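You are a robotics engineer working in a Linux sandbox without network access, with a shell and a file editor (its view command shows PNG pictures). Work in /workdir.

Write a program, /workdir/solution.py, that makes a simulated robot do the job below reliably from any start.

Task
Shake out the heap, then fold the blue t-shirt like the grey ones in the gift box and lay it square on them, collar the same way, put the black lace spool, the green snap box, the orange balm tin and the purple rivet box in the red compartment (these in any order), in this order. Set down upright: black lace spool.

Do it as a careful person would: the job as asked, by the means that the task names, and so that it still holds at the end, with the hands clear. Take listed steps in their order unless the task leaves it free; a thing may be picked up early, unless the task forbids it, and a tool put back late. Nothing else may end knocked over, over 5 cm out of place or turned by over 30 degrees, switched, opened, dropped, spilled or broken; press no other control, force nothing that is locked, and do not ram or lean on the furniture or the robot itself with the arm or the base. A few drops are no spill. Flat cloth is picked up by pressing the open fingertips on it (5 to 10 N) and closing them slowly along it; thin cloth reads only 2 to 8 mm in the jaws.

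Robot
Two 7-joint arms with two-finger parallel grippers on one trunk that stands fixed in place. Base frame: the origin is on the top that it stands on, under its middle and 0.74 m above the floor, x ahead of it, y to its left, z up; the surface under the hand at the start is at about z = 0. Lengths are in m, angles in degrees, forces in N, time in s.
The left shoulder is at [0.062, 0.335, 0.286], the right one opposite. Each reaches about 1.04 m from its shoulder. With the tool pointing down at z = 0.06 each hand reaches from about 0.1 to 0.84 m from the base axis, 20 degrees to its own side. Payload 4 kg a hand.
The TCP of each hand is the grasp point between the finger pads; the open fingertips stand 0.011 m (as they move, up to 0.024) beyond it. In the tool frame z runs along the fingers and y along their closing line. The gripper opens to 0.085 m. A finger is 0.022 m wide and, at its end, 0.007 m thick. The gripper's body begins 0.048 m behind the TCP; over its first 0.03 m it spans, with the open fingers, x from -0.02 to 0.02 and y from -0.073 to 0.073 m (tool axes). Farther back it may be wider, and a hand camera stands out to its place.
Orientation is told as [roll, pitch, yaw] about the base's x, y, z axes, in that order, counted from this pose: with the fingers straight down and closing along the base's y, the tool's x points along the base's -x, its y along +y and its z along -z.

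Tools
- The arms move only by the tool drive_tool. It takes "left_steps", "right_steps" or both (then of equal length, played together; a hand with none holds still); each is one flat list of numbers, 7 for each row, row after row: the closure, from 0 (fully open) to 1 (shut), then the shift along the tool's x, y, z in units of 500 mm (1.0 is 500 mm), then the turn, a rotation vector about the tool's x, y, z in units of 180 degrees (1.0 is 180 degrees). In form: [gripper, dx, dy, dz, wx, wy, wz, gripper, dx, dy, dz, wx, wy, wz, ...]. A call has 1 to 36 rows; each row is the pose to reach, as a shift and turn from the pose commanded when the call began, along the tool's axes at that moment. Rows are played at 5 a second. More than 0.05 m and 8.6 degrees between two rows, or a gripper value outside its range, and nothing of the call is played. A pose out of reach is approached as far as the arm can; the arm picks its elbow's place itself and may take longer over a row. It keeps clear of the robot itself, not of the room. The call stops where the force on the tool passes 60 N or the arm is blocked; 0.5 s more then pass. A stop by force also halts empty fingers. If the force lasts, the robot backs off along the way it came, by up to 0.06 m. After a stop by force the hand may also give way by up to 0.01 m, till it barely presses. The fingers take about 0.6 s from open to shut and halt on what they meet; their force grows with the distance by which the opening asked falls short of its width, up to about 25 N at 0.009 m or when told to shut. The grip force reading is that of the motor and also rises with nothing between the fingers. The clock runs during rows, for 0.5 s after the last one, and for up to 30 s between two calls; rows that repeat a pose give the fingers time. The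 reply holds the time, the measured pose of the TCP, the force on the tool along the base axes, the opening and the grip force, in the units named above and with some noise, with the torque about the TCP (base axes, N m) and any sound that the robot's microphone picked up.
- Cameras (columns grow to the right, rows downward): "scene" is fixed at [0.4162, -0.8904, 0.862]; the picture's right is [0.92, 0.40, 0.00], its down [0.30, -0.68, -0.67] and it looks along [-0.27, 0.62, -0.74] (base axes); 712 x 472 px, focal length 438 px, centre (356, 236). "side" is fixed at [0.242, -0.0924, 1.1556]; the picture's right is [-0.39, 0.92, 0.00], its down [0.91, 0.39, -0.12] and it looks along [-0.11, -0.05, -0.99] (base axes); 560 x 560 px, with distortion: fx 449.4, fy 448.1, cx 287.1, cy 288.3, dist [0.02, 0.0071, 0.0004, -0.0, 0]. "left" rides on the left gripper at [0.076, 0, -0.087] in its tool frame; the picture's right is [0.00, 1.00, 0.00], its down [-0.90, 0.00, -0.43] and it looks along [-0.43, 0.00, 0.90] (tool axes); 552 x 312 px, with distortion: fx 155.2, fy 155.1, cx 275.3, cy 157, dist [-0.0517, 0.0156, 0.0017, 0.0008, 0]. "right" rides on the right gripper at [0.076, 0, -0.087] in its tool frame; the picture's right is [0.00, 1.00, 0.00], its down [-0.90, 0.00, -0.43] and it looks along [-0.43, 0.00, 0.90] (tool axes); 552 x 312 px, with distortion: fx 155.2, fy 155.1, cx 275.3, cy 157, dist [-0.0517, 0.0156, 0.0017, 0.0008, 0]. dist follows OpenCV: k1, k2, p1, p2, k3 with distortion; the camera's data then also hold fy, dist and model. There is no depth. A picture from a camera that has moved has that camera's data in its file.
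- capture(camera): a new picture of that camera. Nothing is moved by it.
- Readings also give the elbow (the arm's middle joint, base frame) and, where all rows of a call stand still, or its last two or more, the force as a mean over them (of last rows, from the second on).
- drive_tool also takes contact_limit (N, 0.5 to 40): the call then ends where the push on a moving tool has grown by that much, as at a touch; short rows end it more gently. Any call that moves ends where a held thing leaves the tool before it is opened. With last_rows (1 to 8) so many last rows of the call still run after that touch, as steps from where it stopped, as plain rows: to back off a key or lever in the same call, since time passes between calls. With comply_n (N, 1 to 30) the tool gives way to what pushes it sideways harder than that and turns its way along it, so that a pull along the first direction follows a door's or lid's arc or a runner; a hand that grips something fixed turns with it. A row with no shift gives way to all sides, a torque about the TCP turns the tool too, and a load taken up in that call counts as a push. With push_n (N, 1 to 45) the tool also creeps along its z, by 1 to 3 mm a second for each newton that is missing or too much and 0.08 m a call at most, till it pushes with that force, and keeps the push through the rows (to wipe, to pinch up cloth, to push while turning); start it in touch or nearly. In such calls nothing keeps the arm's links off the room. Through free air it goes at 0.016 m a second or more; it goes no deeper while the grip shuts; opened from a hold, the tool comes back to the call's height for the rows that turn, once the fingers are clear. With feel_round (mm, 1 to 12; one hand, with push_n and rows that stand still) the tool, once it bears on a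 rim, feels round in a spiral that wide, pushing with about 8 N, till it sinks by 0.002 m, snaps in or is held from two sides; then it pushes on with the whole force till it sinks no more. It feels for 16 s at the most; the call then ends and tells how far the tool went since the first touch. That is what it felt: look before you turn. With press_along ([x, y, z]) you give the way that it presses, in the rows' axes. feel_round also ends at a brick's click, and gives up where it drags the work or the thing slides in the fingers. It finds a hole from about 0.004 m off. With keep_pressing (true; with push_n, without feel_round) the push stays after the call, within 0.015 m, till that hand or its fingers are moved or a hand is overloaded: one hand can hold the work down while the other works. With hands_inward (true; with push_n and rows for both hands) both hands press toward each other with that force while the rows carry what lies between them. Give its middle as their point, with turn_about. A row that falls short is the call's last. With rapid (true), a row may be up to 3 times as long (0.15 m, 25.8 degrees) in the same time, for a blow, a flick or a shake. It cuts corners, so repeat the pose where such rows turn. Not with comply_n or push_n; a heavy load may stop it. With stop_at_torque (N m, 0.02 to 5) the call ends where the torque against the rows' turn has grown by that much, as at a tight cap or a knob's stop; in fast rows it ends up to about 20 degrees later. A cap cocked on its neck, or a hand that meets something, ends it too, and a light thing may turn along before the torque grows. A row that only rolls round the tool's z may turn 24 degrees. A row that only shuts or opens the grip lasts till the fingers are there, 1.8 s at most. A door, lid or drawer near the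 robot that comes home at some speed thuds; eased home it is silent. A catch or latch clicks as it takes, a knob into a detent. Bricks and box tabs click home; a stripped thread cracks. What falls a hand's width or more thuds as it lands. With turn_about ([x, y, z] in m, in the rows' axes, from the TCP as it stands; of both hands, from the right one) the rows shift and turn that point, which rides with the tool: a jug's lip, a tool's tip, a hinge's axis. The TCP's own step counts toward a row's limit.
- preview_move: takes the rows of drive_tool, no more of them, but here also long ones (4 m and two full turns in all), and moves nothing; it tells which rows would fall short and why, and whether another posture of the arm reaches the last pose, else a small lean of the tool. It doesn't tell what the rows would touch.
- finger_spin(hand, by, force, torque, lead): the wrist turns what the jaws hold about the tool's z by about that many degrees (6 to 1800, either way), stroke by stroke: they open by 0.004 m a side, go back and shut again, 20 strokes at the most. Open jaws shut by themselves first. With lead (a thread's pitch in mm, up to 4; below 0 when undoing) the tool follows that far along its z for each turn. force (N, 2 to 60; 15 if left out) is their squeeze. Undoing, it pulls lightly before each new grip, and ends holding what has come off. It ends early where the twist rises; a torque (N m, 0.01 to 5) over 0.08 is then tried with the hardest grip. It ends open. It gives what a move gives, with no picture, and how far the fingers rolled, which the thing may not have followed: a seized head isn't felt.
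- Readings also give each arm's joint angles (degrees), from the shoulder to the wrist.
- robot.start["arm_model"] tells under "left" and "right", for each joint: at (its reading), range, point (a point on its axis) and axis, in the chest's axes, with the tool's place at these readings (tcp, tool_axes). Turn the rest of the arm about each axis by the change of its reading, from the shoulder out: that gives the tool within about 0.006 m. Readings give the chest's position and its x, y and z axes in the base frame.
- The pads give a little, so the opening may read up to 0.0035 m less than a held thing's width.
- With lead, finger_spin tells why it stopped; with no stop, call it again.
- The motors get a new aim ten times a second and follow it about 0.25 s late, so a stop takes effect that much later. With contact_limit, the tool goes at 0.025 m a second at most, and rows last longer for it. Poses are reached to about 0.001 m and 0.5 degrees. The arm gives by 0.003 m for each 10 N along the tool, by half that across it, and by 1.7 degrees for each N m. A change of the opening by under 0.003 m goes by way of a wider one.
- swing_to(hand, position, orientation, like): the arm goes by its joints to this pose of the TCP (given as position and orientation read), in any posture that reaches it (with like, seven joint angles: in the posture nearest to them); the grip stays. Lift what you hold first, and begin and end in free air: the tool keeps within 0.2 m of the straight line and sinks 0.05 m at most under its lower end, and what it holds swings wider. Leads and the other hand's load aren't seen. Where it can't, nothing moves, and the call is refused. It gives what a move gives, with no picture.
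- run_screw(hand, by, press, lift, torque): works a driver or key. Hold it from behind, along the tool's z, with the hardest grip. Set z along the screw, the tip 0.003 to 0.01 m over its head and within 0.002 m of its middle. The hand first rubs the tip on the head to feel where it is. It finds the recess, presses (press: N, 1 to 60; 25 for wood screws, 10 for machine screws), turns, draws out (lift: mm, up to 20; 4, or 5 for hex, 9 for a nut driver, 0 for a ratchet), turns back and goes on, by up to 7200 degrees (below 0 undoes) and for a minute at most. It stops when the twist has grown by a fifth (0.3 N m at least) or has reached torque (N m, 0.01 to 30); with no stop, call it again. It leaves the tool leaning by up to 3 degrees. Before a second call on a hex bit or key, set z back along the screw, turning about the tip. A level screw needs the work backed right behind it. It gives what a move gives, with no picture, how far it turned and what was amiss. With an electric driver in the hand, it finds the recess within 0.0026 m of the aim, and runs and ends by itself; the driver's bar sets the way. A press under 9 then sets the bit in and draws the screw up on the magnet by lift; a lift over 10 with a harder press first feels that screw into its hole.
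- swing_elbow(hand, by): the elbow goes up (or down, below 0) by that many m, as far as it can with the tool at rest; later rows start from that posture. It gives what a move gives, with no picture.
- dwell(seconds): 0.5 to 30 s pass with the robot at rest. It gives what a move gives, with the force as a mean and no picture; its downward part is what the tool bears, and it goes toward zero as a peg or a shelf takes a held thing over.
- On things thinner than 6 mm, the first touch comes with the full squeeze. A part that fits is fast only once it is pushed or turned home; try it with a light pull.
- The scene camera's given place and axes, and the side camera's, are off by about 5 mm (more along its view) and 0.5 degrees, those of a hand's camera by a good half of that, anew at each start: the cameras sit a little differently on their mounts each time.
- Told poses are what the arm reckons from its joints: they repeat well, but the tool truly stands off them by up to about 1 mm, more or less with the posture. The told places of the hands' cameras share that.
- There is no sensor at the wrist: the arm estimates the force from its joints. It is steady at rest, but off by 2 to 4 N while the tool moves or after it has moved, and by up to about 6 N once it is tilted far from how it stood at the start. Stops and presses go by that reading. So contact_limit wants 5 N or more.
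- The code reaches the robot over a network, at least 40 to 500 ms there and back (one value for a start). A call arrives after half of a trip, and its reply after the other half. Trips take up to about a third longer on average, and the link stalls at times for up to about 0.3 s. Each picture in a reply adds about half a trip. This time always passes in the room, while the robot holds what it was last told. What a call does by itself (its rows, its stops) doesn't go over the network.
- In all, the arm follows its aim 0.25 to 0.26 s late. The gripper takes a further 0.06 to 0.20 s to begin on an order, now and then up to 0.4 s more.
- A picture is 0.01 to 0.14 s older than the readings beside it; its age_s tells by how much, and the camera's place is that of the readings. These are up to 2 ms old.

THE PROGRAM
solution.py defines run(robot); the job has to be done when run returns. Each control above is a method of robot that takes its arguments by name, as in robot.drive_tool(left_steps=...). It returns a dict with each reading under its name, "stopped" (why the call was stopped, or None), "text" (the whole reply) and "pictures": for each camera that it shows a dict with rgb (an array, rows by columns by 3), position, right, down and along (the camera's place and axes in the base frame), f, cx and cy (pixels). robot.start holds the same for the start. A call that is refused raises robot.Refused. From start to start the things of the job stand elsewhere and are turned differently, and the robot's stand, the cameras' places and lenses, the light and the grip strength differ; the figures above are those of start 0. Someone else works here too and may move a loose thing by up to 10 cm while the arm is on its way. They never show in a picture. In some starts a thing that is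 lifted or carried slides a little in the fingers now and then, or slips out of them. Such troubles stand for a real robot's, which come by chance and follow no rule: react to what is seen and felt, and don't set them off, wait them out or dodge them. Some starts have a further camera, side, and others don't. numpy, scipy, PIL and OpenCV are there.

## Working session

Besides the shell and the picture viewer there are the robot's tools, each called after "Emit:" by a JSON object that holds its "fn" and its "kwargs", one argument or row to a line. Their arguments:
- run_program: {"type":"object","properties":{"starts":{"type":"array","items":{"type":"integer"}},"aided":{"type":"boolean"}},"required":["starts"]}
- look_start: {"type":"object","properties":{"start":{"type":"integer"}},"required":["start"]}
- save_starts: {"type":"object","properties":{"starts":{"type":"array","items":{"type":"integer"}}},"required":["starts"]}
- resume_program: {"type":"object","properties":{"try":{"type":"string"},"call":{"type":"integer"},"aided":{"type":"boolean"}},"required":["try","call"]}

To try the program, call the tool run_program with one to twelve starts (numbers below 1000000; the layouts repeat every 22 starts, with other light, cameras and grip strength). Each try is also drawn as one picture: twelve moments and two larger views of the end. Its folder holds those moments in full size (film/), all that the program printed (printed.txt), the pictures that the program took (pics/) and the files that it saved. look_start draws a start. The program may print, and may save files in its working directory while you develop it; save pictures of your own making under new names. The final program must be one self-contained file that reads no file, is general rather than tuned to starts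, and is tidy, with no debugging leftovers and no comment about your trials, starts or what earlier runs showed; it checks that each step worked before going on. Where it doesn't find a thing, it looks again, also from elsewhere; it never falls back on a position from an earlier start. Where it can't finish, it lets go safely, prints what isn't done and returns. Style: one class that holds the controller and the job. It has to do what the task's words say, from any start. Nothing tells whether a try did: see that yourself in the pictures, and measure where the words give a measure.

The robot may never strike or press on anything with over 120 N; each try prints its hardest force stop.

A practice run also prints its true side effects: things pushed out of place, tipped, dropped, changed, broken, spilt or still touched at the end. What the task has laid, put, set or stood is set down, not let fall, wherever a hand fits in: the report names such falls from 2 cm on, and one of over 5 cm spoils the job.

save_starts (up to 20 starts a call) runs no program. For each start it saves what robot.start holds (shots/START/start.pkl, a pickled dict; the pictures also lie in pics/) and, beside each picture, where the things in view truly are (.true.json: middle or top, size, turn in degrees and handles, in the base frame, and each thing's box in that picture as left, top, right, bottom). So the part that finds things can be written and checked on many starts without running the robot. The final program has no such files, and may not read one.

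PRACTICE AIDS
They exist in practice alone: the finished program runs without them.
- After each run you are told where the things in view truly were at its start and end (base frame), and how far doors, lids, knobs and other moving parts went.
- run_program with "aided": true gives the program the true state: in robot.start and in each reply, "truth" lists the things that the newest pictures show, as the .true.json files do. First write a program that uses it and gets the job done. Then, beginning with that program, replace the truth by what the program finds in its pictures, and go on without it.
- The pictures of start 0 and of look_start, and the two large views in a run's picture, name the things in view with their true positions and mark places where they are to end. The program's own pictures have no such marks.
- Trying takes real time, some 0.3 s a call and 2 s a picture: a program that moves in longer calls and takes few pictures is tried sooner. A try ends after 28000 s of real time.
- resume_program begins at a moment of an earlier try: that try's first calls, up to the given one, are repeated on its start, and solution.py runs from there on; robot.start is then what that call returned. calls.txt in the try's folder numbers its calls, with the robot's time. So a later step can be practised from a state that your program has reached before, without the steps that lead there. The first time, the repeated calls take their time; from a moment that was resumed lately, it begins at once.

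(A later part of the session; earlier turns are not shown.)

```bash
cd /workdir/dev; cat core.py
```

```text
import itertools
import math

import cv2
import numpy as np
from scipy import ndimage, optimize
from scipy.spatial import cKDTree
from scipy.spatial.transform import Rotation

HANDS = ("left", "right")
SIDE = {"left": 1, "right": -1}
UPPER_ARM, FOREARM, HAND_LENGTH = 0.421, 0.314, 0.31
HAND_CORNERS = np.array([(x, side * y, z) for side in (1, -1) for x, y, z in (
    (0.105, 0.03, -0.09), (0.025, 0.066, -0.06), (-0.025, 0.066, -0.06), (0.085, 0.05, -0.2), (-0.07, 0.03, -0.12))])
WALL, SHELF_EDGE, SHELF_HEIGHT = 0.69, 0.34, 0.875
CELL = 0.002
MAP_ORIGIN = np.array([-0.12, -0.86])
MAP_SHAPE = (420, 640)
TABLE = (-0.09, 0.69, -0.83, 0.41)
MAST_FOOT = (-0.2, 0.075, -0.055, 0.055)
PILE_HEIGHT = 0.046
WOOD = np.array([198.0, 160.0, 112.0], np.float32)

# The flat shirt: first coordinate toward the collar, second across.
HALF_PATTERN = np.array([[0.22, 0.053], [0.171, 0.157], [0.097, 0.263], [0.01, 0.21], [0.03, 0.17], [-0.255, 0.17]])
PATTERN = np.vstack([[0.203, 0.0], HALF_PATTERN, HALF_PATTERN[::-1] * [1, -1]])
CLOTH = np.array([p for p in np.mgrid[-0.3:0.3:0.005, -0.3:0.3:0.005].reshape(2, -1).T
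                  if cv2.pointPolygonTest(PATTERN.astype(np.float32), p, False) > 0])
HEM_SPOT = HALF_PATTERN[-1] + [0.018, -0.018]
PRINT = np.mgrid[0.08:0.121:0.02, -0.05:0.051:0.02].reshape(2, -1).T
FLAT = np.array([0.425, -0.135, -90.0, 0.0, 1.0])


class Trouble(Exception):
    """A step could not be completed."""


def unit(v):
    v = np.asarray(v, float)
    return v / max(np.linalg.norm(v), 1e-9)


def direction(angle):
    return np.array([math.cos(math.radians(angle)), math.sin(math.radians(angle))])


def bearing(v):
    return math.degrees(math.atan2(v[1], v[0]))


def near(angle, reference, period=360.0):
    """The angle, shifted by whole periods to lie nearest to the reference."""
    return reference + (angle - reference + period / 2) % period - period / 2


def pose(xy, z, heading, lean=(0.0, 0.0)):
    """A tool pose: place, bearing of the camera's side, and lean of the fingers along x and y."""
    return np.array([xy[0], xy[1], z, heading, lean[0], lean[1]], float)


def raised(p, by):
    return p + [0, 0, by, 0, 0, 0]


def tool_axes(p):
    lean = Rotation.from_rotvec([p[5], -p[4], 0.0], degrees=True)
    return (lean * Rotation.from_euler("z", p[3], degrees=True)).as_matrix() @ np.diag([1.0, -1.0, -1.0])


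def tip_length(closure):
    """How far the fingertips stand beyond the TCP."""
    return 0.024 - 0.0572 + math.sqrt(0.0572 ** 2 - (0.0425 * (1 - closure) - 0.006) ** 2)


def by_tips(p, closure=1.0):
    """The pose that brings the lowest edge of the fingertips, rather than the TCP, to the place of p."""
    axes = tool_axes(p)
    tip = tip_length(closure) * axes[:, 2] - 0.011 * np.clip(5 * axes[2, 0], -1, 1) * axes[:, 0]
    return p - [*tip, 0, 0, 0]


def overstep(p):
    """How far the hand comes too near to the wall ahead and to the shelf above, as a change of pose."""
    axes = tool_axes(p)
    wrist = p[:3] - HAND_LENGTH * axes[:, 2] + 0.05
    ahead = max(wrist[0], p[0] + (HAND_CORNERS @ axes[0]).max()) - WALL
    above = min(wrist[0] - SHELF_EDGE, wrist[2] - SHELF_HEIGHT)
    return np.maximum([ahead, 0, above, 0, 0, 0], 0)


def project(picture, points):
    """Pixels of points given in the base frame; far outside where the camera cannot see them."""
    rel = np.asarray(points, float) - picture["position"]
    depth = np.maximum(rel @ picture["along"], 1e-6)
    x, y = rel @ picture["right"] / depth, rel @ picture["down"] / depth
    r = x * x + y * y
    k1, k2, p1, p2, k3 = picture.get("dist", np.zeros(5))
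    s = 1 + r * (k1 + r * (k2 + r * k3))
    u = picture["f"] * (x * s + 2 * p1 * x * y + p2 * (r + 2 * x * x)) + picture["cx"]
    v = picture.get("fy", picture["f"]) * (y * s + p1 * (r + 2 * y * y) + 2 * p2 * x * y) + picture["cy"]
    return np.where((r < 6)[..., None], np.stack([u, v], -1), -1e3)


def cell_places(cells):
    return MAP_ORIGIN + CELL * np.asarray(cells, float)


MAP_XY = cell_places(np.moveaxis(np.indices(MAP_SHAPE), 0, -1))


def inside(xy, bounds):
    return (xy[..., 0] > bounds[0]) & (xy[..., 0] < bounds[1]) & (xy[..., 1] > bounds[2]) & (xy[..., 1] < bounds[3])


def tones(rgb):
    """Blueness, greenness and lightness as log ratios."""
    r, g, b = np.moveaxis(np.log(np.maximum(rgb, 0) + 4), -1, 0)
    return b - r, g - (r + b) / 2, (r + g + b) / 3 - math.log(150)


def sample(picture, points):
    """Colours at a grid of points in the base frame; black where the picture does not show them."""
    uv = project(picture, points).astype(np.float32)
    return cv2.remap(np.asarray(picture["rgb"], np.float32), uv[..., 0], uv[..., 1], cv2.INTER_LINEAR)


def plan_view(picture, z):
    """The picture drawn on the level plane at height z."""
    return sample(picture, np.dstack([MAP_XY, np.full(MAP_SHAPE, z)]))


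def balanced(picture):
    """The picture freed of colour cast and exposure, with the wood of the table as the reference."""
    view = plan_view(picture, 0.0)
    colours = view[inside(MAP_XY, TABLE) & (view.min(-1) > 25)]
    if len(colours) < 500:
        return picture
    blue = tones(colours)[0]
    wood = colours[(blue < np.percentile(blue, 25) + 0.3) & (np.abs(tones(colours)[1] - 0.07) < 0.15)]
    return {**picture, "rgb": np.asarray(picture["rgb"], np.float32) * (WOOD / np.median(wood, axis=0))}


def mosaic(pictures, z):
    """One plan view from pictures of the hand cameras, without the fingers; the nearest camera counts most."""
    points = np.dstack([MAP_XY, np.full(MAP_SHAPE, z)])
    total, weights = np.zeros((*MAP_SHAPE, 3)), np.full(MAP_SHAPE, 1e-12)
    for picture in pictures:
        u, v = np.moveaxis(project(picture, points), -1, 0)
        rows, columns = picture["rgb"].shape[:2]
        fingers = picture["cy"] + 0.07 * picture["f"] + 0.7 * np.maximum(np.abs(u - picture["cx"]) - 0.55 * picture["f"], 0)
        room = np.minimum.reduce([u, columns - 1 - u, v, rows - 1 - v, fingers - v])
        weight = np.clip(room - 1, 0, 10) / np.linalg.norm(points - picture["position"], axis=-1) ** 8
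        total += weight[..., None] * sample(picture, points)
        weights += weight
    return (total / weights[..., None]).astype(np.float32)


def outline(mask):
    contours = cv2.findContours(mask.astype(np.uint8), cv2.RETR_EXTERNAL, cv2.CHAIN_APPROX_NONE)[0]
    return cell_places(max(contours, key=len)[:, 0, ::-1])


def along_edges(polygon, spacing):
    """Points round a polygon, its corners among them."""
    return np.vstack([np.linspace(a, b, max(1, round(np.linalg.norm(b - a) / spacing)), endpoint=False)
                      for a, b in zip(polygon, np.roll(polygon, -1, axis=0))])


def largest_part(mask):
    labels, count = ndimage.label(mask)
    return labels == 1 + np.argmax(np.bincount(labels.ravel())[1:]) if count else mask


def shirt_mask(view):
    """Where the blue shirt, with its print, is in a plan view."""
    blue, green, light = tones(cv2.GaussianBlur(view, (0, 0), 0.7))
    free = inside(MAP_XY, (0.0, 0.715, *TABLE[2:])) & ~inside(MAP_XY, MAST_FOOT)
    cloth = ndimage.binary_opening(free & (blue > 0.17) & (green > -0.2) & (light > -1.3))
    printed = ndimage.binary_opening(free & (blue > -0.15) & (green > -0.01) & (view.min(-1) > 0))
    joined = ndimage.binary_closing(cloth | printed, iterations=2)
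    mask = ndimage.binary_propagation(largest_part(cloth), mask=joined)
    return ndimage.binary_fill_holes(mask | ndimage.binary_dilation(mask, iterations=2) & (blue > -0.12))


def cut(polygon, normal, offset):
    """The part of a polygon that lies behind a line."""
    kept = []
    for a, b in zip(polygon, np.roll(polygon, -1, axis=0)):
        da, db = a @ normal - offset, b @ normal - offset
        if da <= 0:
            kept.append(a)
        if da * db < 0:
            kept.append(a + (b - a) * da / (da - db))
    return np.reshape(kept, (-1, 2))


def area(polygon):
    return cv2.contourArea(polygon.astype(np.float32)) if len(polygon) > 2 else 0.0


def turned(points, angle):
    c, s = direction(angle)
    return np.asarray(points, float) @ np.array([[c, s], [-s, c]])


def on_table(points, lie):
    """Where points of the pattern are when the shirt lies as (x, y, turn, crease's normal, crease's offset)."""
    normal = direction(lie[3])
    beyond = np.maximum(np.asarray(points) @ normal - lie[4], 0)
    return turned(points - 2 * beyond[..., None] * normal, lie[2]) + lie[:2]


def local(points, frame):
    """Points of the table in a frame given as (x, y, turn)."""
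    return turned(np.asarray(points) - frame[:2], -frame[2])


def placed(points, frame):
    return turned(points, frame[2]) + frame[:2]


def layers(lie):
    normal = direction(lie[3])
    parts = cut(PATTERN, normal, lie[4]), cut(PATTERN, -normal, -lie[4])
    return [on_table(part, lie) for part in parts if len(part) > 2]


def filled(polygons):
    mask = np.zeros(MAP_SHAPE, np.uint8)
    for polygon in polygons:
        cv2.fillPoly(mask, [np.round((polygon - MAP_ORIGIN)[:, ::-1] / CELL * 16).astype(np.int32)], 1, shift=4)
    return mask


def rings(mask):
    """The middle of a shape, and the shape sampled on rings round that middle."""
    m = cv2.moments(mask, True)
    middle = (m["m10"] / m["m00"], m["m01"] / m["m00"])
    polar = cv2.warpPolar(mask, (40, 90), middle, 0.4 / CELL, cv2.WARP_FILL_OUTLIERS)
    return cell_places(middle[::-1]), polar * np.sqrt(np.arange(40) + 0.5)


def fit_lie(mask, expected=None):
    """How the pattern, with one crease at most, best explains the outline: (misfit, lie)."""
    mask = mask.astype(np.uint8)
    middle, seen = rings(mask)
    spectrum, guesses = np.fft.rfft(seen, axis=0), []
    origin = cell_places(np.array(MAP_SHAPE) / 2)
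    for normal in np.arange(0, 360, 7.5):
        for offset in np.arange(0, (PATTERN @ direction(normal)).max(), 0.02):
            centre, shape = rings(filled(layers(np.array([*origin, 0, normal, offset]))))
            shared = np.fft.irfft((spectrum * np.fft.rfft(shape, axis=0).conj()).sum(1))
            turn = -4.0 * np.argmax(shared)
            guesses.append(((shape ** 2).sum() - 2 * shared.max(),
                            [*(middle + turned(origin - centre, turn)), turn, normal, offset]))
    starts = []
    for _, lie in sorted(guesses):
        if all(max(abs(near(lie[k] - other[k], 0)) for k in (2, 3)) > 20 for other in starts):
            starts.append(lie)

    rim = np.round((outline(mask) - MAP_ORIGIN) / CELL).astype(int)[::3]
    rim_places = cell_places(rim)

    def misfit(lie):
        parts = layers(lie)
        model = filled(parts)
        extra, missing = cv2.countNonZero(mask & ~model), cv2.countNonZero(model & ~mask)
        a = np.vstack(parts)
        edge = np.vstack([np.roll(part, -1, axis=0) for part in parts]) - a
        rel = rim_places[:, None] - a
        foot = np.clip((rel * edge).sum(-1) / ((edge ** 2).sum(-1) + 1e-12), 0, 1)
        gap = np.linalg.norm(rel - foot[..., None] * edge, axis=-1).min(1)
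        return (extra + 0.4 * missing) / cv2.countNonZero(mask) + 0.2 * np.mean(gap ** 2 / (gap ** 2 + 0.008 ** 2))

    def refined(lie):
        for size in (1.0, 0.5, 0.3):
            simplex = lie + size * np.vstack([np.zeros(5), np.diag([0.015, 0.015, 5, 8, 0.02])])
            lie = optimize.minimize(misfit, lie, method="Nelder-Mead",
                                    options={"initial_simplex": simplex, "maxfev": 100}).x
        if area(cut(PATTERN, direction(lie[3]), lie[4])) < area(PATTERN) / 2:
            origin = lie[:2] + turned(2 * lie[4] * direction(lie[3]), lie[2])
            lie = np.array([*origin, lie[2] + 2 * lie[3] + 180, 180 - lie[3], -lie[4]])
        return misfit(lie), lie

    best = min(map(refined, starts[:8]), key=lambda fit: fit[0])
    if expected is not None:
        familiar = refined(expected)
        if familiar[0] < best[0] + 0.04:
            return familiar
    return best


def free_edges(mask, lie):
    """Spots just inside the shirt's edge where it lies in one layer: in the pattern, and on the table."""
    rim = outline(mask)
    edge = along_edges(PATTERN, 0.01)
    gap, nearest = cKDTree(rim).query(on_table(edge, lie))
    shift = rim[nearest] - on_table(edge, lie)
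    cloth_places = on_table(CLOTH, lie)
    spots = []
    for point in edge:
        around = np.linalg.norm(edge - point, axis=1) < 0.035
        distance = np.linalg.norm(CLOTH - point, axis=1)
        spot = point + 0.018 * unit(CLOTH[distance < 0.03].mean(0) - point)
        covered = np.linalg.norm(cloth_places[distance > 0.055] - on_table(spot, lie), axis=1).min() < 0.022
        if gap[around].max() < 0.016 and not covered:
            spots.append((spot, on_table(spot, lie) + shift[around].mean(0)))
    return spots


def corner(mask, score):
    """A spot just inside the cloth at the place that scores highest."""
    places = MAP_XY[mask]
    tip = places[np.argmax(score(places))]
    return places[np.linalg.norm(places - tip, axis=1) < 0.033].mean(0)


def face_up(view, mask, lie):
    """Whether the larger part of the shirt lies with its front up, judged by where the print shows."""
    green = tones(cv2.GaussianBlur(view, (0, 0), 1.5))[1]
    shown = ndimage.binary_erosion(mask, iterations=3) & (green > np.median(green[mask]) + 0.06)
    shown = MAP_XY[ndimage.binary_opening(shown, iterations=2)]
    parts, vote = [part.astype(np.float32) for part in layers(lie)], 0.0
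    for point, place in zip(PRINT, on_table(PRINT, lie)):
        seen = len(shown) and np.linalg.norm(shown - place, axis=1).min() < 0.035
        uncovered = sum(cv2.pointPolygonTest(part, place, False) > 0 for part in parts) < 2
        vote += np.sign(lie[4] - point @ direction(lie[3])) * (1.0 if seen else -0.5 * uncovered)
    return vote > 0


def hem_corners(mask, lie):
    """Spots inside both hem corners, in the pattern and on the table, and how much of a corner is missing."""
    spots, missing, rim = [], 0.0, outline(mask)
    for spot in (HEM_SPOT, HEM_SPOT * [1, -1]):
        tip = spot + 0.018 * np.sign(spot)
        place = on_table(tip, lie)
        outward = unit(place - on_table(tip - 0.05 * np.sign(spot), lie))
        around = rim[np.linalg.norm(rim - place, axis=1) < 0.1]
        others = on_table(CLOTH[np.linalg.norm(CLOTH - tip, axis=1) > 0.13], lie)
        if not len(around) or np.linalg.norm(others - on_table(spot, lie), axis=1).min() < 0.025:
            return None, math.inf
        seen = around[np.argmax(around @ outward - 0.3 * np.linalg.norm(around - place, axis=1))]
        missing = max(missing, np.linalg.norm(seen - place))
        spots.append((spot, corner(mask, lambda p: -np.linalg.norm(p - seen, axis=1))))
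    return spots, missing


def crease_between(a, b):
    """The crease, as (normal, offset), that forms when the shirt hangs from two points of the pattern."""
    normal = bearing(b - a) + 90
    if area(cut(PATTERN, direction(normal), a @ direction(normal))) < area(PATTERN) / 2:
        normal += 180
    return normal, a @ direction(normal)


def good_pairs(spots, lie):
    """Pairs of spots from which the shirt would hang well open, the best first."""
    pairs = []
    for (a, place_a), (b, place_b) in itertools.combinations(spots, 2):
        if np.linalg.norm(b - a) < 0.2 or np.linalg.norm(place_b - place_a) < 0.17:
            continue
        normal, offset = crease_between(a, b)
        along = unit(b - a)
        flap = area(cut(PATTERN, -direction(normal), -offset))
        wings = [area(cut(PATTERN, along, a @ along)), area(cut(PATTERN, -along, -b @ along))]
        loss = (flap + 0.7 * max(wings) + 0.3 * min(wings)) / area(PATTERN)
        loss += sum(0.08 for p in (a, b) if abs(p @ direction(lie[3]) - lie[4]) < 0.025)
        if loss < 0.33:
            pairs.append((loss, ((a, place_a), (b, place_b))))
    return [pair for _, pair in sorted(pairs, key=lambda entry: entry[0])[:40:5]]


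class Job:
    def __init__(self, robot):
        self.robot = robot
        self.now = robot.start
        self.shoulder = {"left": np.array([0.06, 0.33, 0.286]), "right": np.array([0.06, -0.33, 0.286])}
        self.aim = {h: self.measured(h) for h in HANDS}
        self.grip = {h: 1.0 if self.now[h + "_grip_force"] > 5 else float(np.clip(1 - self.width(h) / 0.085, 0, 1))
                     for h in HANDS}

    # ------------------------------------------------------------------ control

    def note(self, *a):
        pass

    def show(self, *a, **k):
        pass

    def call(self, name, **arguments):
        reply = getattr(self.robot, name)(**arguments)
        self.now = {**self.now, **reply}
        return reply

    def picture(self, camera):
        return balanced(self.call("capture", camera=camera)["pictures"][camera])

    def width(self, hand):
        return self.now[hand + "_gripper_width"]

    def force(self, hand):
        return np.array(self.now[hand + "_wrist_force"], float)

    def azimuth(self, hand, xy):
        return bearing(np.asarray(xy[:2]) - self.shoulder[hand][:2])

    def measured(self, hand):
        place = self.now[hand + "_position"]
        axes = Rotation.from_euler("xyz", self.now[hand + "_orientation"], degrees=True).as_matrix() * [-1, 1, -1]
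        lean = unit(axes[:2, 2]) * math.degrees(math.acos(min(1.0, -axes[2, 2])))
        upright = Rotation.from_rotvec([-lean[1], lean[0], 0.0], degrees=True).apply(axes[:, 0])
        return pose(place, place[2], near(bearing(upright), self.azimuth(hand, place)), lean)

    def skeleton(self, hand, p, swivel=0.0):
        """Shoulder, elbow and wrist for a pose, with the elbow swivelled from the top; None if out of reach."""
        shoulder, wrist = self.shoulder[hand], p[:3] - HAND_LENGTH * tool_axes(p)[:, 2]
        reach, along = np.linalg.norm(wrist - shoulder), unit(wrist - shoulder)
        if not UPPER_ARM - FOREARM < reach < UPPER_ARM + FOREARM:
            return None
        out = Rotation.from_rotvec(along * swivel, degrees=True).apply(unit([0, 0, 1] - along[2] * along))
        foot = (UPPER_ARM ** 2 - FOREARM ** 2 + reach ** 2) / (2 * reach)
        return shoulder, shoulder + foot * along + math.sqrt(UPPER_ARM ** 2 - foot ** 2) * out, wrist

    def posture(self, hand, p, swivel=0.0):
        """Joint angles for a pose; None if out of reach."""
        joints = self.skeleton(hand, p, swivel)
        if joints is None:
            return None
        upper, fore = (unit(v) for v in np.diff(joints, axis=0))
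        hinge = unit(np.cross(upper, fore))

        def ball_joint(matrix, small):
            a, c = bearing(matrix[:2, 2]), bearing([-matrix[2, 0], matrix[2, 1]])
            b = math.degrees(math.acos(np.clip(matrix[2, 2], -1, 1)))
            return min((a, b, c), (near(a + 180, 0), -b, near(c + 180, 0)), key=lambda q: abs(q[small]))

        q1, q2, q3 = ball_joint(np.column_stack([np.cross(hinge, upper), hinge, upper]), 2)
        q5, q6, q7 = ball_joint(np.vstack([np.cross(hinge, fore), hinge, fore]) @ (tool_axes(p) * [-1, -1, 1]), 0)
        side = SIDE[hand]
        return np.array([-side * q1, q2, side * q3, math.degrees(math.acos(upper @ fore)), side * q5, q6, side * q7])

    def at_ease(self, hand, p, swivel=0.0):
        q = self.posture(hand, p, swivel)
        if q is None or not (30 < q[3] < 141 and abs(q[5]) < 108 and abs(q[6]) < 171):
            return False
        return not overstep(p).any() and np.linalg.norm(self.limbs(hand, p)[:, :2], axis=1).min() > 0.12

    def limbs(self, hand, p):
        """Middles of balls, 0.1 m across, that fill the arm and the hand."""
        joints = [self.shoulder[hand] * [1, 1, 0], *self.skeleton(hand, p), p[:3] - 0.08 * tool_axes(p)[:, 2]]
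        bulges = np.array([[0.06, 0, -0.09], [0.04, 0, -0.2], [-0.02, 0, -0.12], [0, 0.02, -0.06], [0, -0.02, -0.06]])
        return np.vstack([np.linspace(a, b, 15) for a, b in zip(joints, joints[1:])] + [p[:3] + bulges @ tool_axes(p).T])

    def arm_gap(self, poses):
        """About how far the two arms stay from each other."""
        if any(self.skeleton(h, p) is None for h, p in poses.items()):
            return 0.0
        left, right = (self.limbs(h, poses[h]) for h in HANDS)
        return cKDTree(left).query(right)[0].min() - 0.1

    def reach(self, hand, xy, z, heading, lean=(0.0, 0.0)):
        """The pose with the least further lean, outward or inward, that the arm takes with ease."""
        azimuth = self.azimuth(hand, xy)
        heading = np.clip(heading, azimuth - 160, azimuth + 160)
        for extra in sorted(range(-50, 80, 2), key=abs):
            p = pose(xy, z, heading, lean + extra * direction(azimuth))
            if self.at_ease(hand, p):
                return p
        raise Trouble(f"the {hand} hand cannot reach {np.round(xy, 2)}")

    def reach_both(self, goals):
        """Poses for both hands, given as the arguments of reach, leaning so that the arms stay apart."""
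        best, widest = None, -1.0
        for extras in sorted(itertools.product(range(0, 50, 8), repeat=2), key=sum):
            poses = {}
            for (hand, goal), extra in zip(goals.items(), extras):
                poses[hand] = self.reach(hand, *goal)
                poses[hand][4:] += extra * direction(self.azimuth(hand, goal[0]))
            if all(self.at_ease(h, p) for h, p in poses.items()) and self.arm_gap(poses) > widest:
                best, widest = poses, self.arm_gap(poses)
                if widest > 0.05:
                    break
        return best

    def heading_for(self, hand, xy, closing):
        """The camera's side for jaws that close along this bearing, well within the wrist's range."""
        return near(closing + 90, self.azimuth(hand, xy), 180)

    def play(self, tracks, **options):
        """Play lists of (pose, closure) for one or both hands; tell why they stopped, if they did."""
        for first in range(0, len(next(iter(tracks.values()))), 36):
            steps = {}
            for hand, track in tracks.items():
                origin, axes = self.aim[hand][:3], tool_axes(self.aim[hand])
                steps[hand + "_steps"] = [
                    float(v) for p, closure in track[first:first + 36]
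                    for v in (closure, *(axes.T @ (p[:3] - origin) / 0.5),
                              *(Rotation.from_matrix(axes.T @ tool_axes(p)).as_rotvec() / math.pi))]
            stopped = self.call("drive_tool", **steps, **options)["stopped"]
            for hand, track in tracks.items():
                wanted, self.grip[hand] = track[first:first + 36][-1]
                got = self.measured(hand)
                missed = np.linalg.norm(got[:3] - wanted[:3]) > 0.008 or np.abs(got[3:] - wanted[3:]).max() > 3
                self.aim[hand] = got if stopped or missed or "push_n" in options else wanted
            if stopped:
                return stopped
        return None

    def move(self, ways, step=0.045, grip=None, rest=0, **options):
        """Take one or both hands through their way points, in step with each other."""
        ways = {h: np.vstack([self.aim[h], way]) for h, way in ways.items()}
        tracks = {h: [] for h in ways}
        for k in range(1, len(next(iter(ways.values())))):
            changes = [way[k] - way[k - 1] for way in ways.values()]
            rows = max(1, *(math.ceil(max(np.linalg.norm(c[:3]) / step, np.linalg.norm(c[3:]) / 8.0)) for c in changes))
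            while True:
                legs = {h: np.linspace(way[k - 1], way[k], rows + 1) for h, way in ways.items()}
                turns = [Rotation.from_matrix([tool_axes(p) for p in leg]) for leg in legs.values()]
                if max((t[:-1].inv() * t[1:]).magnitude().max() for t in turns) < math.radians(8.4):
                    break
                rows += 1
            for h, leg in legs.items():
                tracks[h] += [(p - overstep(p), self.grip[h] if grip is None else grip) for p in leg[1:]]
        return self.play({h: track + track[-1:] * rest for h, track in tracks.items()}, **options)

    def travel(self, goals, **options):
        """Take empty hands to new poses, the left one round the right arm if need be."""
        if len(goals) == 1:
            return self.move(goals, **options)
        best, widest = None, -math.inf
        for aside, share in itertools.product((0.0, 0.1, 0.2), (0.5, 0.2, 0.8)):
            ways = {h: [self.aim[h], self.aim[h] + share * (p - self.aim[h]), p] for h, p in goals.items()}
            ways["left"][1] += pose((0.0, aside), 0, 0)
            paths = [np.vstack([np.linspace(a, b, 6) for a, b in zip(ways[h], ways[h][1:])]) for h in HANDS]
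            gap = min(self.arm_gap(dict(zip(HANDS, poses))) for poses in zip(*paths))
            if gap > widest + 0.005:
                best, widest = ways, gap
            if gap > 0.04:
                break
        return self.move({h: way[1:] for h, way in best.items()}, **options)

    def jaws(self, hands, *closures, **options):
        return self.play({h: [(self.aim[h], c) for c in closures] for h in hands}, **options)

    def swing(self, hand, p, swivel=0.0):
        """Go to a pose by the joints, into the posture with this swivel of the elbow."""
        turn = Rotation.from_matrix(tool_axes(p) * [-1, 1, -1]).as_euler("xyz", degrees=True)
        self.call("swing_to", hand=hand, position=p[:3].tolist(), orientation=turn.tolist(),
                  like=self.posture(hand, p, swivel).tolist())
        self.aim[hand] = self.measured(hand)
```

```bash
cd /workdir/dev; cat job.py devtools.py e5.py
```

```text
    # ------------------------------------------------------------------ taking hold of cloth

    def survey(self, z=0.004):
        """Raise both hands over the free part of the table and look at the shirt."""
        self.travel({"left": self.reach("left", (0.44, 0.02), 0.4, 0.0),
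                     "right": self.reach("right", (0.34, -0.27), 0.42, 0.0)})
        view = mosaic([self.picture(h) for h in HANDS], z)
        return view, shirt_mask(view)

    def rest(self, hand):
        return self.reach(hand, (0.42, {"left": 0.33, "right": -0.5}[hand]), 0.4, 0.0)

    def grasps(self, hand, xy, heading, turns, closure, z=0.0):
        """Poses with both fingertips level at a place, as (cost, pose), the most upright first."""
        choices = []
        for turn, lean in itertools.product(turns, range(-35, 36, 5)):
            p = by_tips(pose(xy, z, heading + turn, lean * direction(heading + turn)), closure)
            if abs(p[3] - self.azimuth(hand, xy)) < 160 and self.at_ease(hand, p):
                choices.append((abs(near(turn, 0, 180)) / 3 + abs(turn) / 90 + abs(lean) + lean ** 2 / 100, p))
        return sorted(choices, key=lambda choice: choice[0])[:40]

    def pinch_poses(self, spots, turns=range(-90, 91, 15), closure=0.5):
        """The best poses for pinching at spots given as (place, heading) for each hand: (cost, poses)."""
        options = itertools.product(*(self.grasps(h, *spot, turns, closure) for h, spot in spots.items()))
        for option in sorted(options, key=lambda o: sum(cost for cost, _ in o)):
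            poses = {h: p for h, (_, p) in zip(spots, option)}
            if len(poses) == 1 or self.arm_gap(poses) > 0.045:
                return sum(cost for cost, _ in option), poses
        return math.inf, None

    def pinch(self, poses, closure=0.5, sweep=(0.0, 0.0), thickness=0.004):
        """Press the open fingertips on the cloth and close them along it; tell whether every hand has cloth."""
        self.travel({h: raised(p, 0.1) for h, p in poses.items()}, grip=closure)
        self.move({h: raised(p, thickness + 0.02) for h, p in poses.items()})
        if any(np.linalg.norm(self.aim[h][:2] - p[:2]) > 0.01 or self.aim[h][2] > p[2] + 0.05 for h, p in poses.items()):
            self.note('NOT THERE')
            return False
        self.move({h: raised(p, thickness) for h, p in poses.items()}, step=0.01)
        self.play({h: [(self.aim[h] + share * pose(sweep, 0, 0), closure + share * (1 - closure))
                       for share in (0, 0, 0, 0.25, 0.5, 0.75, 1, 1)] for h in poses}, push_n=7)
        self.note('pinched', [self.width(h) for h in poses])
        return self.holds(poses)

    def holds(self, hands):
        return all(self.width(h) > 0.0008 for h in hands)

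    def shake(self, hands, depth):
        self.play({h: [(raised(self.aim[h], -dz), 1.0) for dz in (depth, depth, 0, 0) * 2] for h in hands}, rapid=True)

    def release(self, hands, closure=0.4, away=(0.0, 0.0)):
        """Open the fingers, draw them off the cloth and raise them."""
        way = [(0, 0), (0, 0), (0.3, 0.002), (0.65, 0.005), (1, 0.012), (1, 0.05), (1, 0.09)]
        self.play({h: [(self.aim[h] + pose(share * np.asarray(away), dz, 0), closure) for share, dz in way] for h in hands})

    def put_down(self):
        """Lower whatever cloth the hands still hold on the free part of the table, and let go."""
        shut = [h for h in HANDS if self.grip[h] == 1]
        holding = [h for h in shut if self.holds([h])]
        if len(holding) == 1 and (self.aim[holding[0]][2] > 0.2 or self.aim[holding[0]][1] < -0.45):
            hand = holding[0]
            ways = {h: [raised(self.aim[h], max(0.3 - self.aim[h][2], 0)), self.rest(h), self.rest(h)] for h in HANDS}
            ways[hand][1:] = [self.reach(hand, (0.48, y), z, self.aim[hand][3]) for y, z in ((-0.2, 0.45), (0.15, 0.05))]
            self.move(ways)
        elif holding:
            self.move({h: self.reach(h, self.aim[h][:2], min(0.05, self.aim[h][2]), self.aim[h][3], self.aim[h][4:])
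                       for h in holding})
        if shut:
            self.release(shut)

    # ------------------------------------------------------------------ shaking out

    def pair(self, middle, z, turn, span, headings):
        """Both hands level, this far apart, the left one at the bearing turn from the right one."""
        return self.reach_both({h: (middle + SIDE[h] * span / 2 * direction(turn), z, headings[h]) for h in HANDS})

    def pair_now(self):
        left, right = self.aim["left"][:2], self.aim["right"][:2]
        return (left + right) / 2, near(bearing(left - right), 90), np.linalg.norm(left - right)

    def move_pair(self, stages, **options):
        return self.move({h: [stage[h] for stage in stages] for h in HANDS}, **options)

    def trail(self, spot, closing):
        """Lift the shirt by one spot, shake it and draw it out along the table; give its far end."""
        poses = self.pinch_poses({"right": (spot, self.heading_for("right", spot, closing))})[1]
        if poses is None:
            return None
        self.move({"left": self.rest("left")})
        if not self.pinch(poses):
            return None
        top = self.reach("right", (0.46, -0.02), 0.66, -20.0, 45 * direction(38))
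        self.move({"right": [raised(self.aim["right"], 0.06),
                             self.reach("right", self.aim["right"][:2], 0.22, self.aim["right"][3]), top]})
        if self.holds(["right"]):
            self.shake(["right"], 0.12)
        if not self.holds(["right"]):
            return None
        self.move({"right": [self.reach("right", (0.5, 0.1), 0.62, -20.0, 50 * direction(45)),
                             self.reach("right", (0.52, -0.5), 0.1, -90.0),
                             self.reach("right", (0.52, -0.68), 0.045, -90.0)],
                   "left": [self.rest("left"), *[self.reach("left", (0.43, y), 0.38, 0.0) for y in (0.0, -0.12)]]})
        view = mosaic([self.picture("left")], 0.005)
        mask = shirt_mask(view)
        if not (mask.any() and self.holds(["right"])):
            return None
        held = self.aim["right"][:2]
        end = corner(mask, lambda p: np.linalg.norm(p - held, axis=1))
        self.show("trail", view, mask, [end, held])
        self.note("length", np.linalg.norm(end - held))
        return end

    def spread(self, headings, turn, widest, length, start, end):
        """Lift the shirt held in both hands, stretch and shake it, and draw it flat from start to end."""
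        middle, turn_now, span = self.pair_now()
        span = min(span, widest) - 0.02
        before = {h: self.aim[h][3] for h in HANDS}
        above, top = np.array([0.43, -0.05]), np.clip(length + 0.09, 0.48, 0.54)
        stages = []
        for rise, share in ((0.1, 0), (0.4, 0), (0.7, 0.1), (0.9, 0.25), (1, 0.5), (1, 0.75), (1, 1)):
            stages.append(self.pair(middle + rise * (above - middle), 0.03 + rise * (top - 0.03),
                                    turn_now + share * (turn - turn_now), span,
                                    {h: before[h] + share * (headings[h] - before[h]) for h in HANDS}))
        if self.move_pair(stages) or not self.holds(HANDS):
            return False
        apart = pose((widest + 0.02 - span) / 2 * direction(turn), 0, 0)
        taut = self.move({h: self.aim[h] + SIDE[h] * apart for h in HANDS}, contact_limit=6)
        span = self.pair_now()[2] - 0.012
        self.note('span', span, widest, bool(taut))
        self.move_pair([self.pair(above, top, turn, span, headings)])
        self.shake(HANDS, 0.07)
        self.picture('scene')
        if not self.holds(HANDS):
            return False
        way = [(0.1, min(length + 0.05, top)), (0, length + 0.01), (0.2, length - 0.05), (0.55, 0.55 * length), (0.92, 0.07), (1, 0.034)]
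        stages = [self.pair(start + share * (end - start), z, turn, span, headings) for share, z in way]
        if self.move_pair(stages[:2]) or self.move_pair(stages[2:]) or not self.holds(HANDS):
            return False
        self.release(HANDS, away=0.02 * unit(end - start))
        return True

    def spread_by_ends(self, mask, away, tries):
        """Find two far-apart ends of the crumpled shirt and spread it between them."""
        spot = corner(mask, lambda p: p @ direction(away))
        closing = bearing(spot - MAP_XY[mask].mean(0)) + 90
        for left_over in reversed(range(tries)):
            spot, closing = self.trail(spot, closing), 0.0
            if spot is None:
                return
            if np.linalg.norm(spot - self.aim["right"][:2]) > 0.44 or not left_over:
                break
            self.release(["right"])
        poses = self.pinch_poses({"left": (spot, -90.0)})[1]
        if poses and self.pinch(poses):
            self.spread(dict.fromkeys(HANDS, -90.0), 90.0, 0.54, 0.35, np.array([0.2, -0.1]), np.array([0.61, -0.1]))

    def plan_spread(self, picks, lie, front_up):
        """How to spread the shirt by two spots, each given in the pattern and on the table.

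        Gives the poses for the pinch, the arguments of spread and the way the shirt will lie; None if out of reach.
        """
        plans = []
        for right, left in (picks, picks[::-1]):
            a, b = right[0], left[0]
            normal, offset = crease_between(a, b)
            span, line = np.linalg.norm(b - a), near(bearing(left[1] - right[1]), 90)
            by_hem = max(a[0], b[0]) < HEM_SPOT[0] + 0.02
            if span < 0.37:
                end = placed(HEM_SPOT * [1, 0], FLAT) if by_hem or span > 0.31 else np.array([0.49, 0.23])
                start, drawn, turn = np.array([min(0.575 - span / 2, 0.47), -0.41]), 90.0, 0.0
            else:
                start, end, drawn, turn = np.array([0.2, -0.1]), np.array([0.63, -0.1]), 0.0, 90.0
            turns_over = abs(near(bearing(b - a) + drawn - normal - turn, 0)) > 90
            wanted, headings = {}, {}
            for hand, (point, place) in zip(HANDS, (left, right)):
                grain = near(bearing(on_table(point + 0.001 * (b - a), lie) - on_table(point, lie)), line)
                easy = (self.azimuth(hand, place) + self.azimuth(hand, (start + end) / 2) + grain - turn) / 2
                wanted[hand] = place, near(grain, easy, 180)
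                headings[hand] = wanted[hand][1] + turn - grain
            cost, poses = self.pinch_poses(wanted) if abs(line - 85) < 125 else (0, None)
            if poses:
                length = offset - (PATTERN @ direction(normal)).min()
                result = np.array([*(end - turned((a + b) / 2, drawn - normal)), drawn - normal, normal, offset + by_hem])
                cost += abs(turn - line) / 10 + (500 if by_hem else 30) * (turns_over != front_up)
                plans.append((cost, poses, (headings, turn, span, length, start, end), result))
        return min(plans, key=lambda plan: plan[0])[1:] if plans else None

    def open_out(self, expected=None):
        """Shake the shirt out and spread it until it lies flat, face down, ready to be folded."""
        for attempt in range(self.attempts):
            view, mask = self.survey()
            openness = mask.sum() * CELL ** 2 / area(PATTERN)
            plan, picks, lie = None, (), FLAT
            if openness > 0.35:
                misfit, lie = fit_lie(mask, expected)
                front_up = face_up(view, mask, lie)
                hem, missing = hem_corners(mask, lie)
                self.note('STATE', attempt, 'misfit', misfit, 'open', openness, 'up', front_up, 'missing', missing, lie)
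                in_place = abs(near(lie[2] - FLAT[2], 0)) < 10 and np.linalg.norm(lie[:2] - FLAT[:2]) < 0.04
                if in_place and openness > 0.92 and missing < 0.025 and not front_up:
                    self.show('flat', view, mask, [], layers(lie))
                    return mask, lie
                if misfit < 0.23:
                    for picks in [hem] * int(missing < 0.05) + good_pairs(free_edges(mask, lie), lie):
                        plan = self.plan_spread(picks, lie, front_up)
                        if plan:
                            break
            self.show('state', view, mask, [p[1] for p in picks] if plan else [], layers(lie))
            expected = None
            if not plan:
                self.spread_by_ends(mask, bearing((0.4, 0.05) - MAP_XY[mask].mean(0)), 2 if openness < 0.35 else 1)
            elif self.pinch(plan[0]) and self.spread(*plan[1]):
                expected = plan[2]
            self.put_down()
        raise Trouble("the shirt could not be spread flat")

    # ------------------------------------------------------------------ folding

    def fold(self, edges, inward, bend, height):
        """Lay an edge over a crease. The edge is given as two entries of (place, distance from the crease)."""
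        way, closure = direction(inward), self.fold_closure
        half = 0.0425 * (1 - closure)
        plans = []
        for entries in (edges, edges[::-1]):
            spots = {h: place + (half + 0.005) * way for h, (place, _) in zip(HANDS, entries)}
            cost, poses = self.pinch_poses({h: (xy, self.heading_for(h, xy, inward)) for h, xy in spots.items()},
                                           (-180, 0, 180), closure)
            plans.append((cost, poses, dict(zip(HANDS, entries))))
        _, poses, entries = min(plans, key=lambda plan: plan[0])
        if poses is None:
            self.note('NO FOLD POSES', edges)
        if poses is None or not self.pinch(poses, closure, half * way):
            return False
        bite = 2 * half + 0.007
        clear = self.reach_both({h: (place + (2 * distance - bite - bend + 0.035) * way, height + 0.02, poses[h][3],
                                     poses[h][4:] / 2 - self.fold_tilt * way) for h, (place, distance) in entries.items()})
        arcs = {}
        for hand, (_, distance) in entries.items():
            change = by_tips(clear[hand] - pose(0.035 * way, 0.02, 0)) - self.aim[hand]
            arcs[hand] = [raised(self.aim[hand] + (1 - math.cos(t)) / 2 * change, 0.75 * (distance - bite + 0.01) * math.sin(t))
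                          for t in np.linspace(0, math.pi, 13)[1:]]
        if self.move(arcs, step=0.03) or not self.holds(HANDS):
            return False
        self.picture('scene'); self.picture('right')
        self.release(HANDS, 0.72, 0.035 * way)
        return True

    def fold_side(self, mask, lie, side, crease):
        """Fold one side in, by its hem corner and its sleeve, at this distance from the middle line."""
        cloth = local(MAP_XY[mask], lie) * [1, side]

        def edge(u):
            return cloth[np.abs(cloth[:, 0] - u) < 0.004, 1].max(initial=0.0)

        hem = cloth[np.abs(cloth[:, 1] - 0.14) < 0.01, 0].min() + 0.022
        sleeve = max(np.arange(0.085, 0.14, 0.005), key=lambda u: edge(u) + 0.5 * u)
        edges = []
        for u in (hem, sleeve):
            v = edge(u) - max(0.0, placed([u, side * edge(u)], lie)[0] - (WALL - 0.05))
            edges.append((placed([u, side * v], lie), v - crease))
        return self.fold(edges, lie[2] - 90 * side, 0.007, 0.018)

    def fold_in_half(self, mask, lie):
        """Lay the hem on the shoulders."""
        cloth = local(MAP_XY[mask], lie)
        collar, hem = cloth[:, 0].max(), cloth[cloth[:, 0] < cloth[:, 0].min() + 0.05]
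        edges = []
        for v in (np.percentile(hem[:, 1], 1) + 0.028, np.percentile(hem[:, 1], 99) - 0.028):
            u = hem[np.abs(hem[:, 1] - v) < 0.006, 0].min()
            edges.append((placed([u, v], lie), (collar - 0.008 - u) / 2))
        return self.fold(edges, lie[2], 0.0, 0.028)

    def carry_to_pile(self, mask, lie, pile, length):
        """Take the folded shirt by its fold, turn it face up and draw it on to the pile."""
        cloth = local(MAP_XY[mask], lie)
        across = np.mean(np.percentile(cloth[:, 1], [2, 98]))
        edge = placed([cloth[np.abs(cloth[:, 1] - across) < 0.015, 0].min(), across], lie)
        way, closure = direction(lie[2]), self.carry_closure
        half = 0.0425 * (1 - closure)
        bite = 2 * half - 0.004
        grasp = by_tips(pose(edge + (half - 0.006) * way, 0.006, near(lie[2] + 90, 0), 10 * way), closure)
        self.move({"left": self.rest("left")})
        if not self.pinch({"right": grasp}, closure, half * way, 0.008):
            return False
        self.picture('scene'); self.picture('right')
        hang, ahead, heading = length - bite, direction(pile[2]), pile[2] - 90
        self.move({"right": [pose(edge + 0.08 * way, 0.12, grasp[3]), pose(edge + 0.16 * way, 0.33, grasp[3])]}, step=0.03)
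        self.picture('scene')
        stations = [(0.16, hang + 0.04, 0), (0.1, hang - 0.02, 10), (0.03, 0.11, 30), (-0.005, 0.075, 38),
                    (-0.04, 0.04, 45), (bite - length / 2, 0.026, 50)]
        lay = [by_tips(pose(pile[:2] + u * ahead, PILE_HEIGHT + z, heading, lean * ahead)) for u, z, lean in stations]
        lay = [self.reach("right", p[:2], p[2], p[3], p[4:]) for p in lay]
        self.move({"right": [pose((0.42, -0.45), 0.33, heading / 2), lay[0]]}, step=0.03)
        self.picture('scene')
        if self.move({"right": lay[1:]}, step=0.02) or not self.holds(["right"]):
            return False
        self.picture('scene'); self.picture('right')
        self.release(["right"], 0.55, -(bite + 0.02) * ahead)
        return True

    # ------------------------------------------------------------------ small things

    def look_from(self, xy, z, heading=0.0):
        """A picture from the right hand, with its camera about over a place."""
        xy = np.asarray(xy) - 0.076 * direction(heading)
        options = self.grasps("right", xy, heading, (0,), 0.0, z)
        self.move({"right": options[0][1] if options else self.reach("right", xy, z, heading)}, grip=0.0)
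        return self.picture("right")

    def stow(self, name, slot):
        self.look_from((0.24, 0.15), 0.26)
        place, turn = self.find(name)
        grasp = self.grasps("right", place, near(turn, 0, 180), (0,), 0.5, 0.014)[0][1]
        grasp[:2] = place - 0.012 * tool_axes(grasp)[:2, 2]
        self.move({"right": raised(grasp, 0.07)}, grip=0.1)
        self.picture("right")
        self.move({"right": grasp}, step=0.025)
        self.jaws(["right"], 0.3, 0.45, 1.0)
        self.note('item width', self.width('right'))
        box = self.box
        heading = near(box[2], 0, 180)
        change = heading - grasp[3]
        goal = pose(placed([0, slot], box) + turned(grasp[:2] - place, change), grasp[2], heading, turned(grasp[4:], change))
        way = [raised(grasp, 0.03)]
        way += [pose(xy, grasp[2] + dz, grasp[3], grasp[4:]) for xy, dz in (((0.36, 0.08), 0.03), ((0.4, -0.3), 0.03), ((0.4, -0.37), 0.06))]
        if self.move({"right": way + [raised(goal, 0.06)]}):
            self.picture('right'); self.picture('scene')
            self.move({"right": raised(self.aim["right"], 0.2)}, grip=0.0); self.picture('right')
            return
        self.picture("right")
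        self.move({"right": raised(goal, 0.015)}, step=0.02)
        self.move({"right": raised(goal, -0.004)}, contact_limit=6)
        opened = 1 - (self.width("right") + 0.009) / 0.085
        self.jaws(["right"], opened, opened)
        self.move({"right": [raised(goal, 0.08), pose((0.38, -0.3), 0.2, 0.0)]})


import time, pickle
class Dev(Job):
    def __init__(self, robot):
        self.n = 0; self.t0 = time.time(); self.logf = open('log.txt', 'w'); self.k = 0; self.last_truth=None
        super().__init__(robot)
    def note(self, *a):
        print(*[np.round(x, 3).tolist() if isinstance(x, (np.ndarray, float, np.floating)) else x for x in a], file=self.logf, flush=True)
    def truth(self, name='blue t-shirt'):
        for t in self.now.get('truth') or []:
            if t['name'] == name: return t
    def call(self, name, **a):
        try:
            r = super().call(name, **a)
        except self.robot.Refused as e:
            self.note('REFUSED', name, str(e)); raise
        self.n += 1
        if name == 'capture':
            t = self.truth()
            self.note(f'#{self.n} cap', a['camera'], *( (t.get('own_corners'), t.get('neck'), t.get('lies_open'), t.get('top_z')) if t else ()))
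        elif name != 'preview_move':
            s = ''
            for h in HANDS:
                if h + '_steps' in a or a.get('hand') == h:
                    m = self.measured(h)
                    s += f" | {h[0]} {np.round(m[:3],4).tolist()} {[round(v) for v in m[3:]]} F{r[h+'_wrist_force']} w{r[h+'_gripper_width']} g{r[h+'_grip_force']} q{[round(v) for v in r[h+'_joint angles']]}".replace(', ', ' ')
            self.note(f"#{self.n} {name[:5]} t={r['time']:.1f}/{time.time()-self.t0:.0f}", s, ('STOP ' + r['stopped']) if r.get('stopped') else '')
            extra = [l for l in r['text'].split('\n') if l and not l.startswith(('time', 'left_', 'right_', 'chest', 'left joints allow', 'right joints allow', 'stopped in'))]
            if extra: self.note('   TEXT', *extra)
        return r
    def show(self, name, view, mask=None, points=(), lines=()):
        im = cv2.resize(np.clip(view[..., ::-1], 0, 255).astype(np.uint8), None, fx=2, fy=2, interpolation=cv2.INTER_CUBIC)
        px = lambda p: ((np.asarray(p)[..., :2] - MAP_ORIGIN) / CELL * 2 + 0.5)[..., ::-1].round().astype(np.int32)
        if mask is not None:
            cs, _ = cv2.findContours(cv2.resize(mask.astype(np.uint8), None, fx=2, fy=2, interpolation=cv2.INTER_NEAREST), cv2.RETR_LIST, cv2.CHAIN_APPROX_NONE)
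            cv2.drawContours(im, cs, -1, (255, 255, 255), 1)
        for l in lines: cv2.polylines(im, [px(l)], True, (0, 255, 0), 1)
        for i, p in enumerate(points): cv2.circle(im, tuple(int(v) for v in px(p)), 5, [(0, 0, 255), (0, 255, 255), (255, 0, 255), (0, 255, 0)][i % 4], -1)
        cv2.imwrite(f'v{self.n:03d}_{name}.jpg', im[::-1, ::-1])

def find(self, name):
    t=self.truth(name); return np.array(t['centre'][:2]), (t['yaw']+90 if 'box' in name else 0.0)
Dev.find=find
def look_box(j):
    j.look_from((0.22,-0.57),0.38)
    t=j.truth('red compartment'); j.box=np.array([*t['top'][:2], near(t['yaw']+90,0,180)])
    j.note('TRUTH',[(t['name'],t.get('centre') or t.get('top'),t.get('yaw'),t.get('size')) for t in j.now['truth']])
    return np.array([*placed([-0.18,0],j.box), j.box[2]])
def folds(j,mask,lie):
    for side in (1,-1):
        ok=j.fold_side(mask,lie,side,0.102); j.put_down()
        view,mask=j.survey(0.008); j.show('side',view,mask,[],layers(lie)); j.note('FOLD',side,ok)
        if not ok: return None
    ok=j.fold_in_half(mask,lie); j.put_down()
    view,mask=j.survey(0.012); j.show('half',view,mask); j.note('FOLD half',ok); j.picture('scene')
    return mask if ok else None
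def carry(j,mask,lie):
    pile=look_box(j)
    ok=j.carry_to_pile(mask,lie,pile,0.235); j.note('CARRY',ok); j.put_down()
    p=j.look_from(pile[:2]+[0.06,0],0.3); v=mosaic([p],0.06); j.show('pile',v,None,[],[placed(np.array([[1,1],[1,-1],[-1,-1],[-1,1]])*[0.1175,0.104],pile)]); j.picture('scene')
def items(j):
    j.move({'left':j.rest('left')+[0.08,0,0,0,0,0]})
    look_box(j); j.look_from(j.box[:2],0.2)
    j.swing('right',j.reach('right',(0.38,-0.3),0.25,0.0))
    for name,slot in (('purple rivet box',-0.084),('orange balm tin',-0.028),('green snap box',0.028),('black lace spool',0.084)):
        j.stow(name,slot)
    j.look_from(j.box[:2],0.2); look_box(j)
def run(robot):
    import os,re,traceback
    j=Dev(robot); j.attempts=6
    k=int(abs(robot.start['left_position'][0]*1e4)+0.5)
    j.fold_tilt=(30,0)[k%3==0]; j.fold_closure=(0.6,0.5)[k//3%2]; j.carry_closure=(0.3,0.5)[k//6%2]
    j.note('VARIANT',j.fold_tilt,j.fold_closure,j.carry_closure)
    j.swing('left', j.reach('left',(0.44,0.1),0.4,0.0))
    j.swing('right', j.reach('right',(0.35,-0.27),0.42,0.0))
    try:
        mask,lie=j.open_out()
        mask=folds(j,mask,lie)
        if mask is not None: carry(j,mask,lie)
    except Exception: j.note('ERROR',traceback.format_exc())
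    try: items(j)
    except Exception: j.note('ERROR',traceback.format_exc())
```

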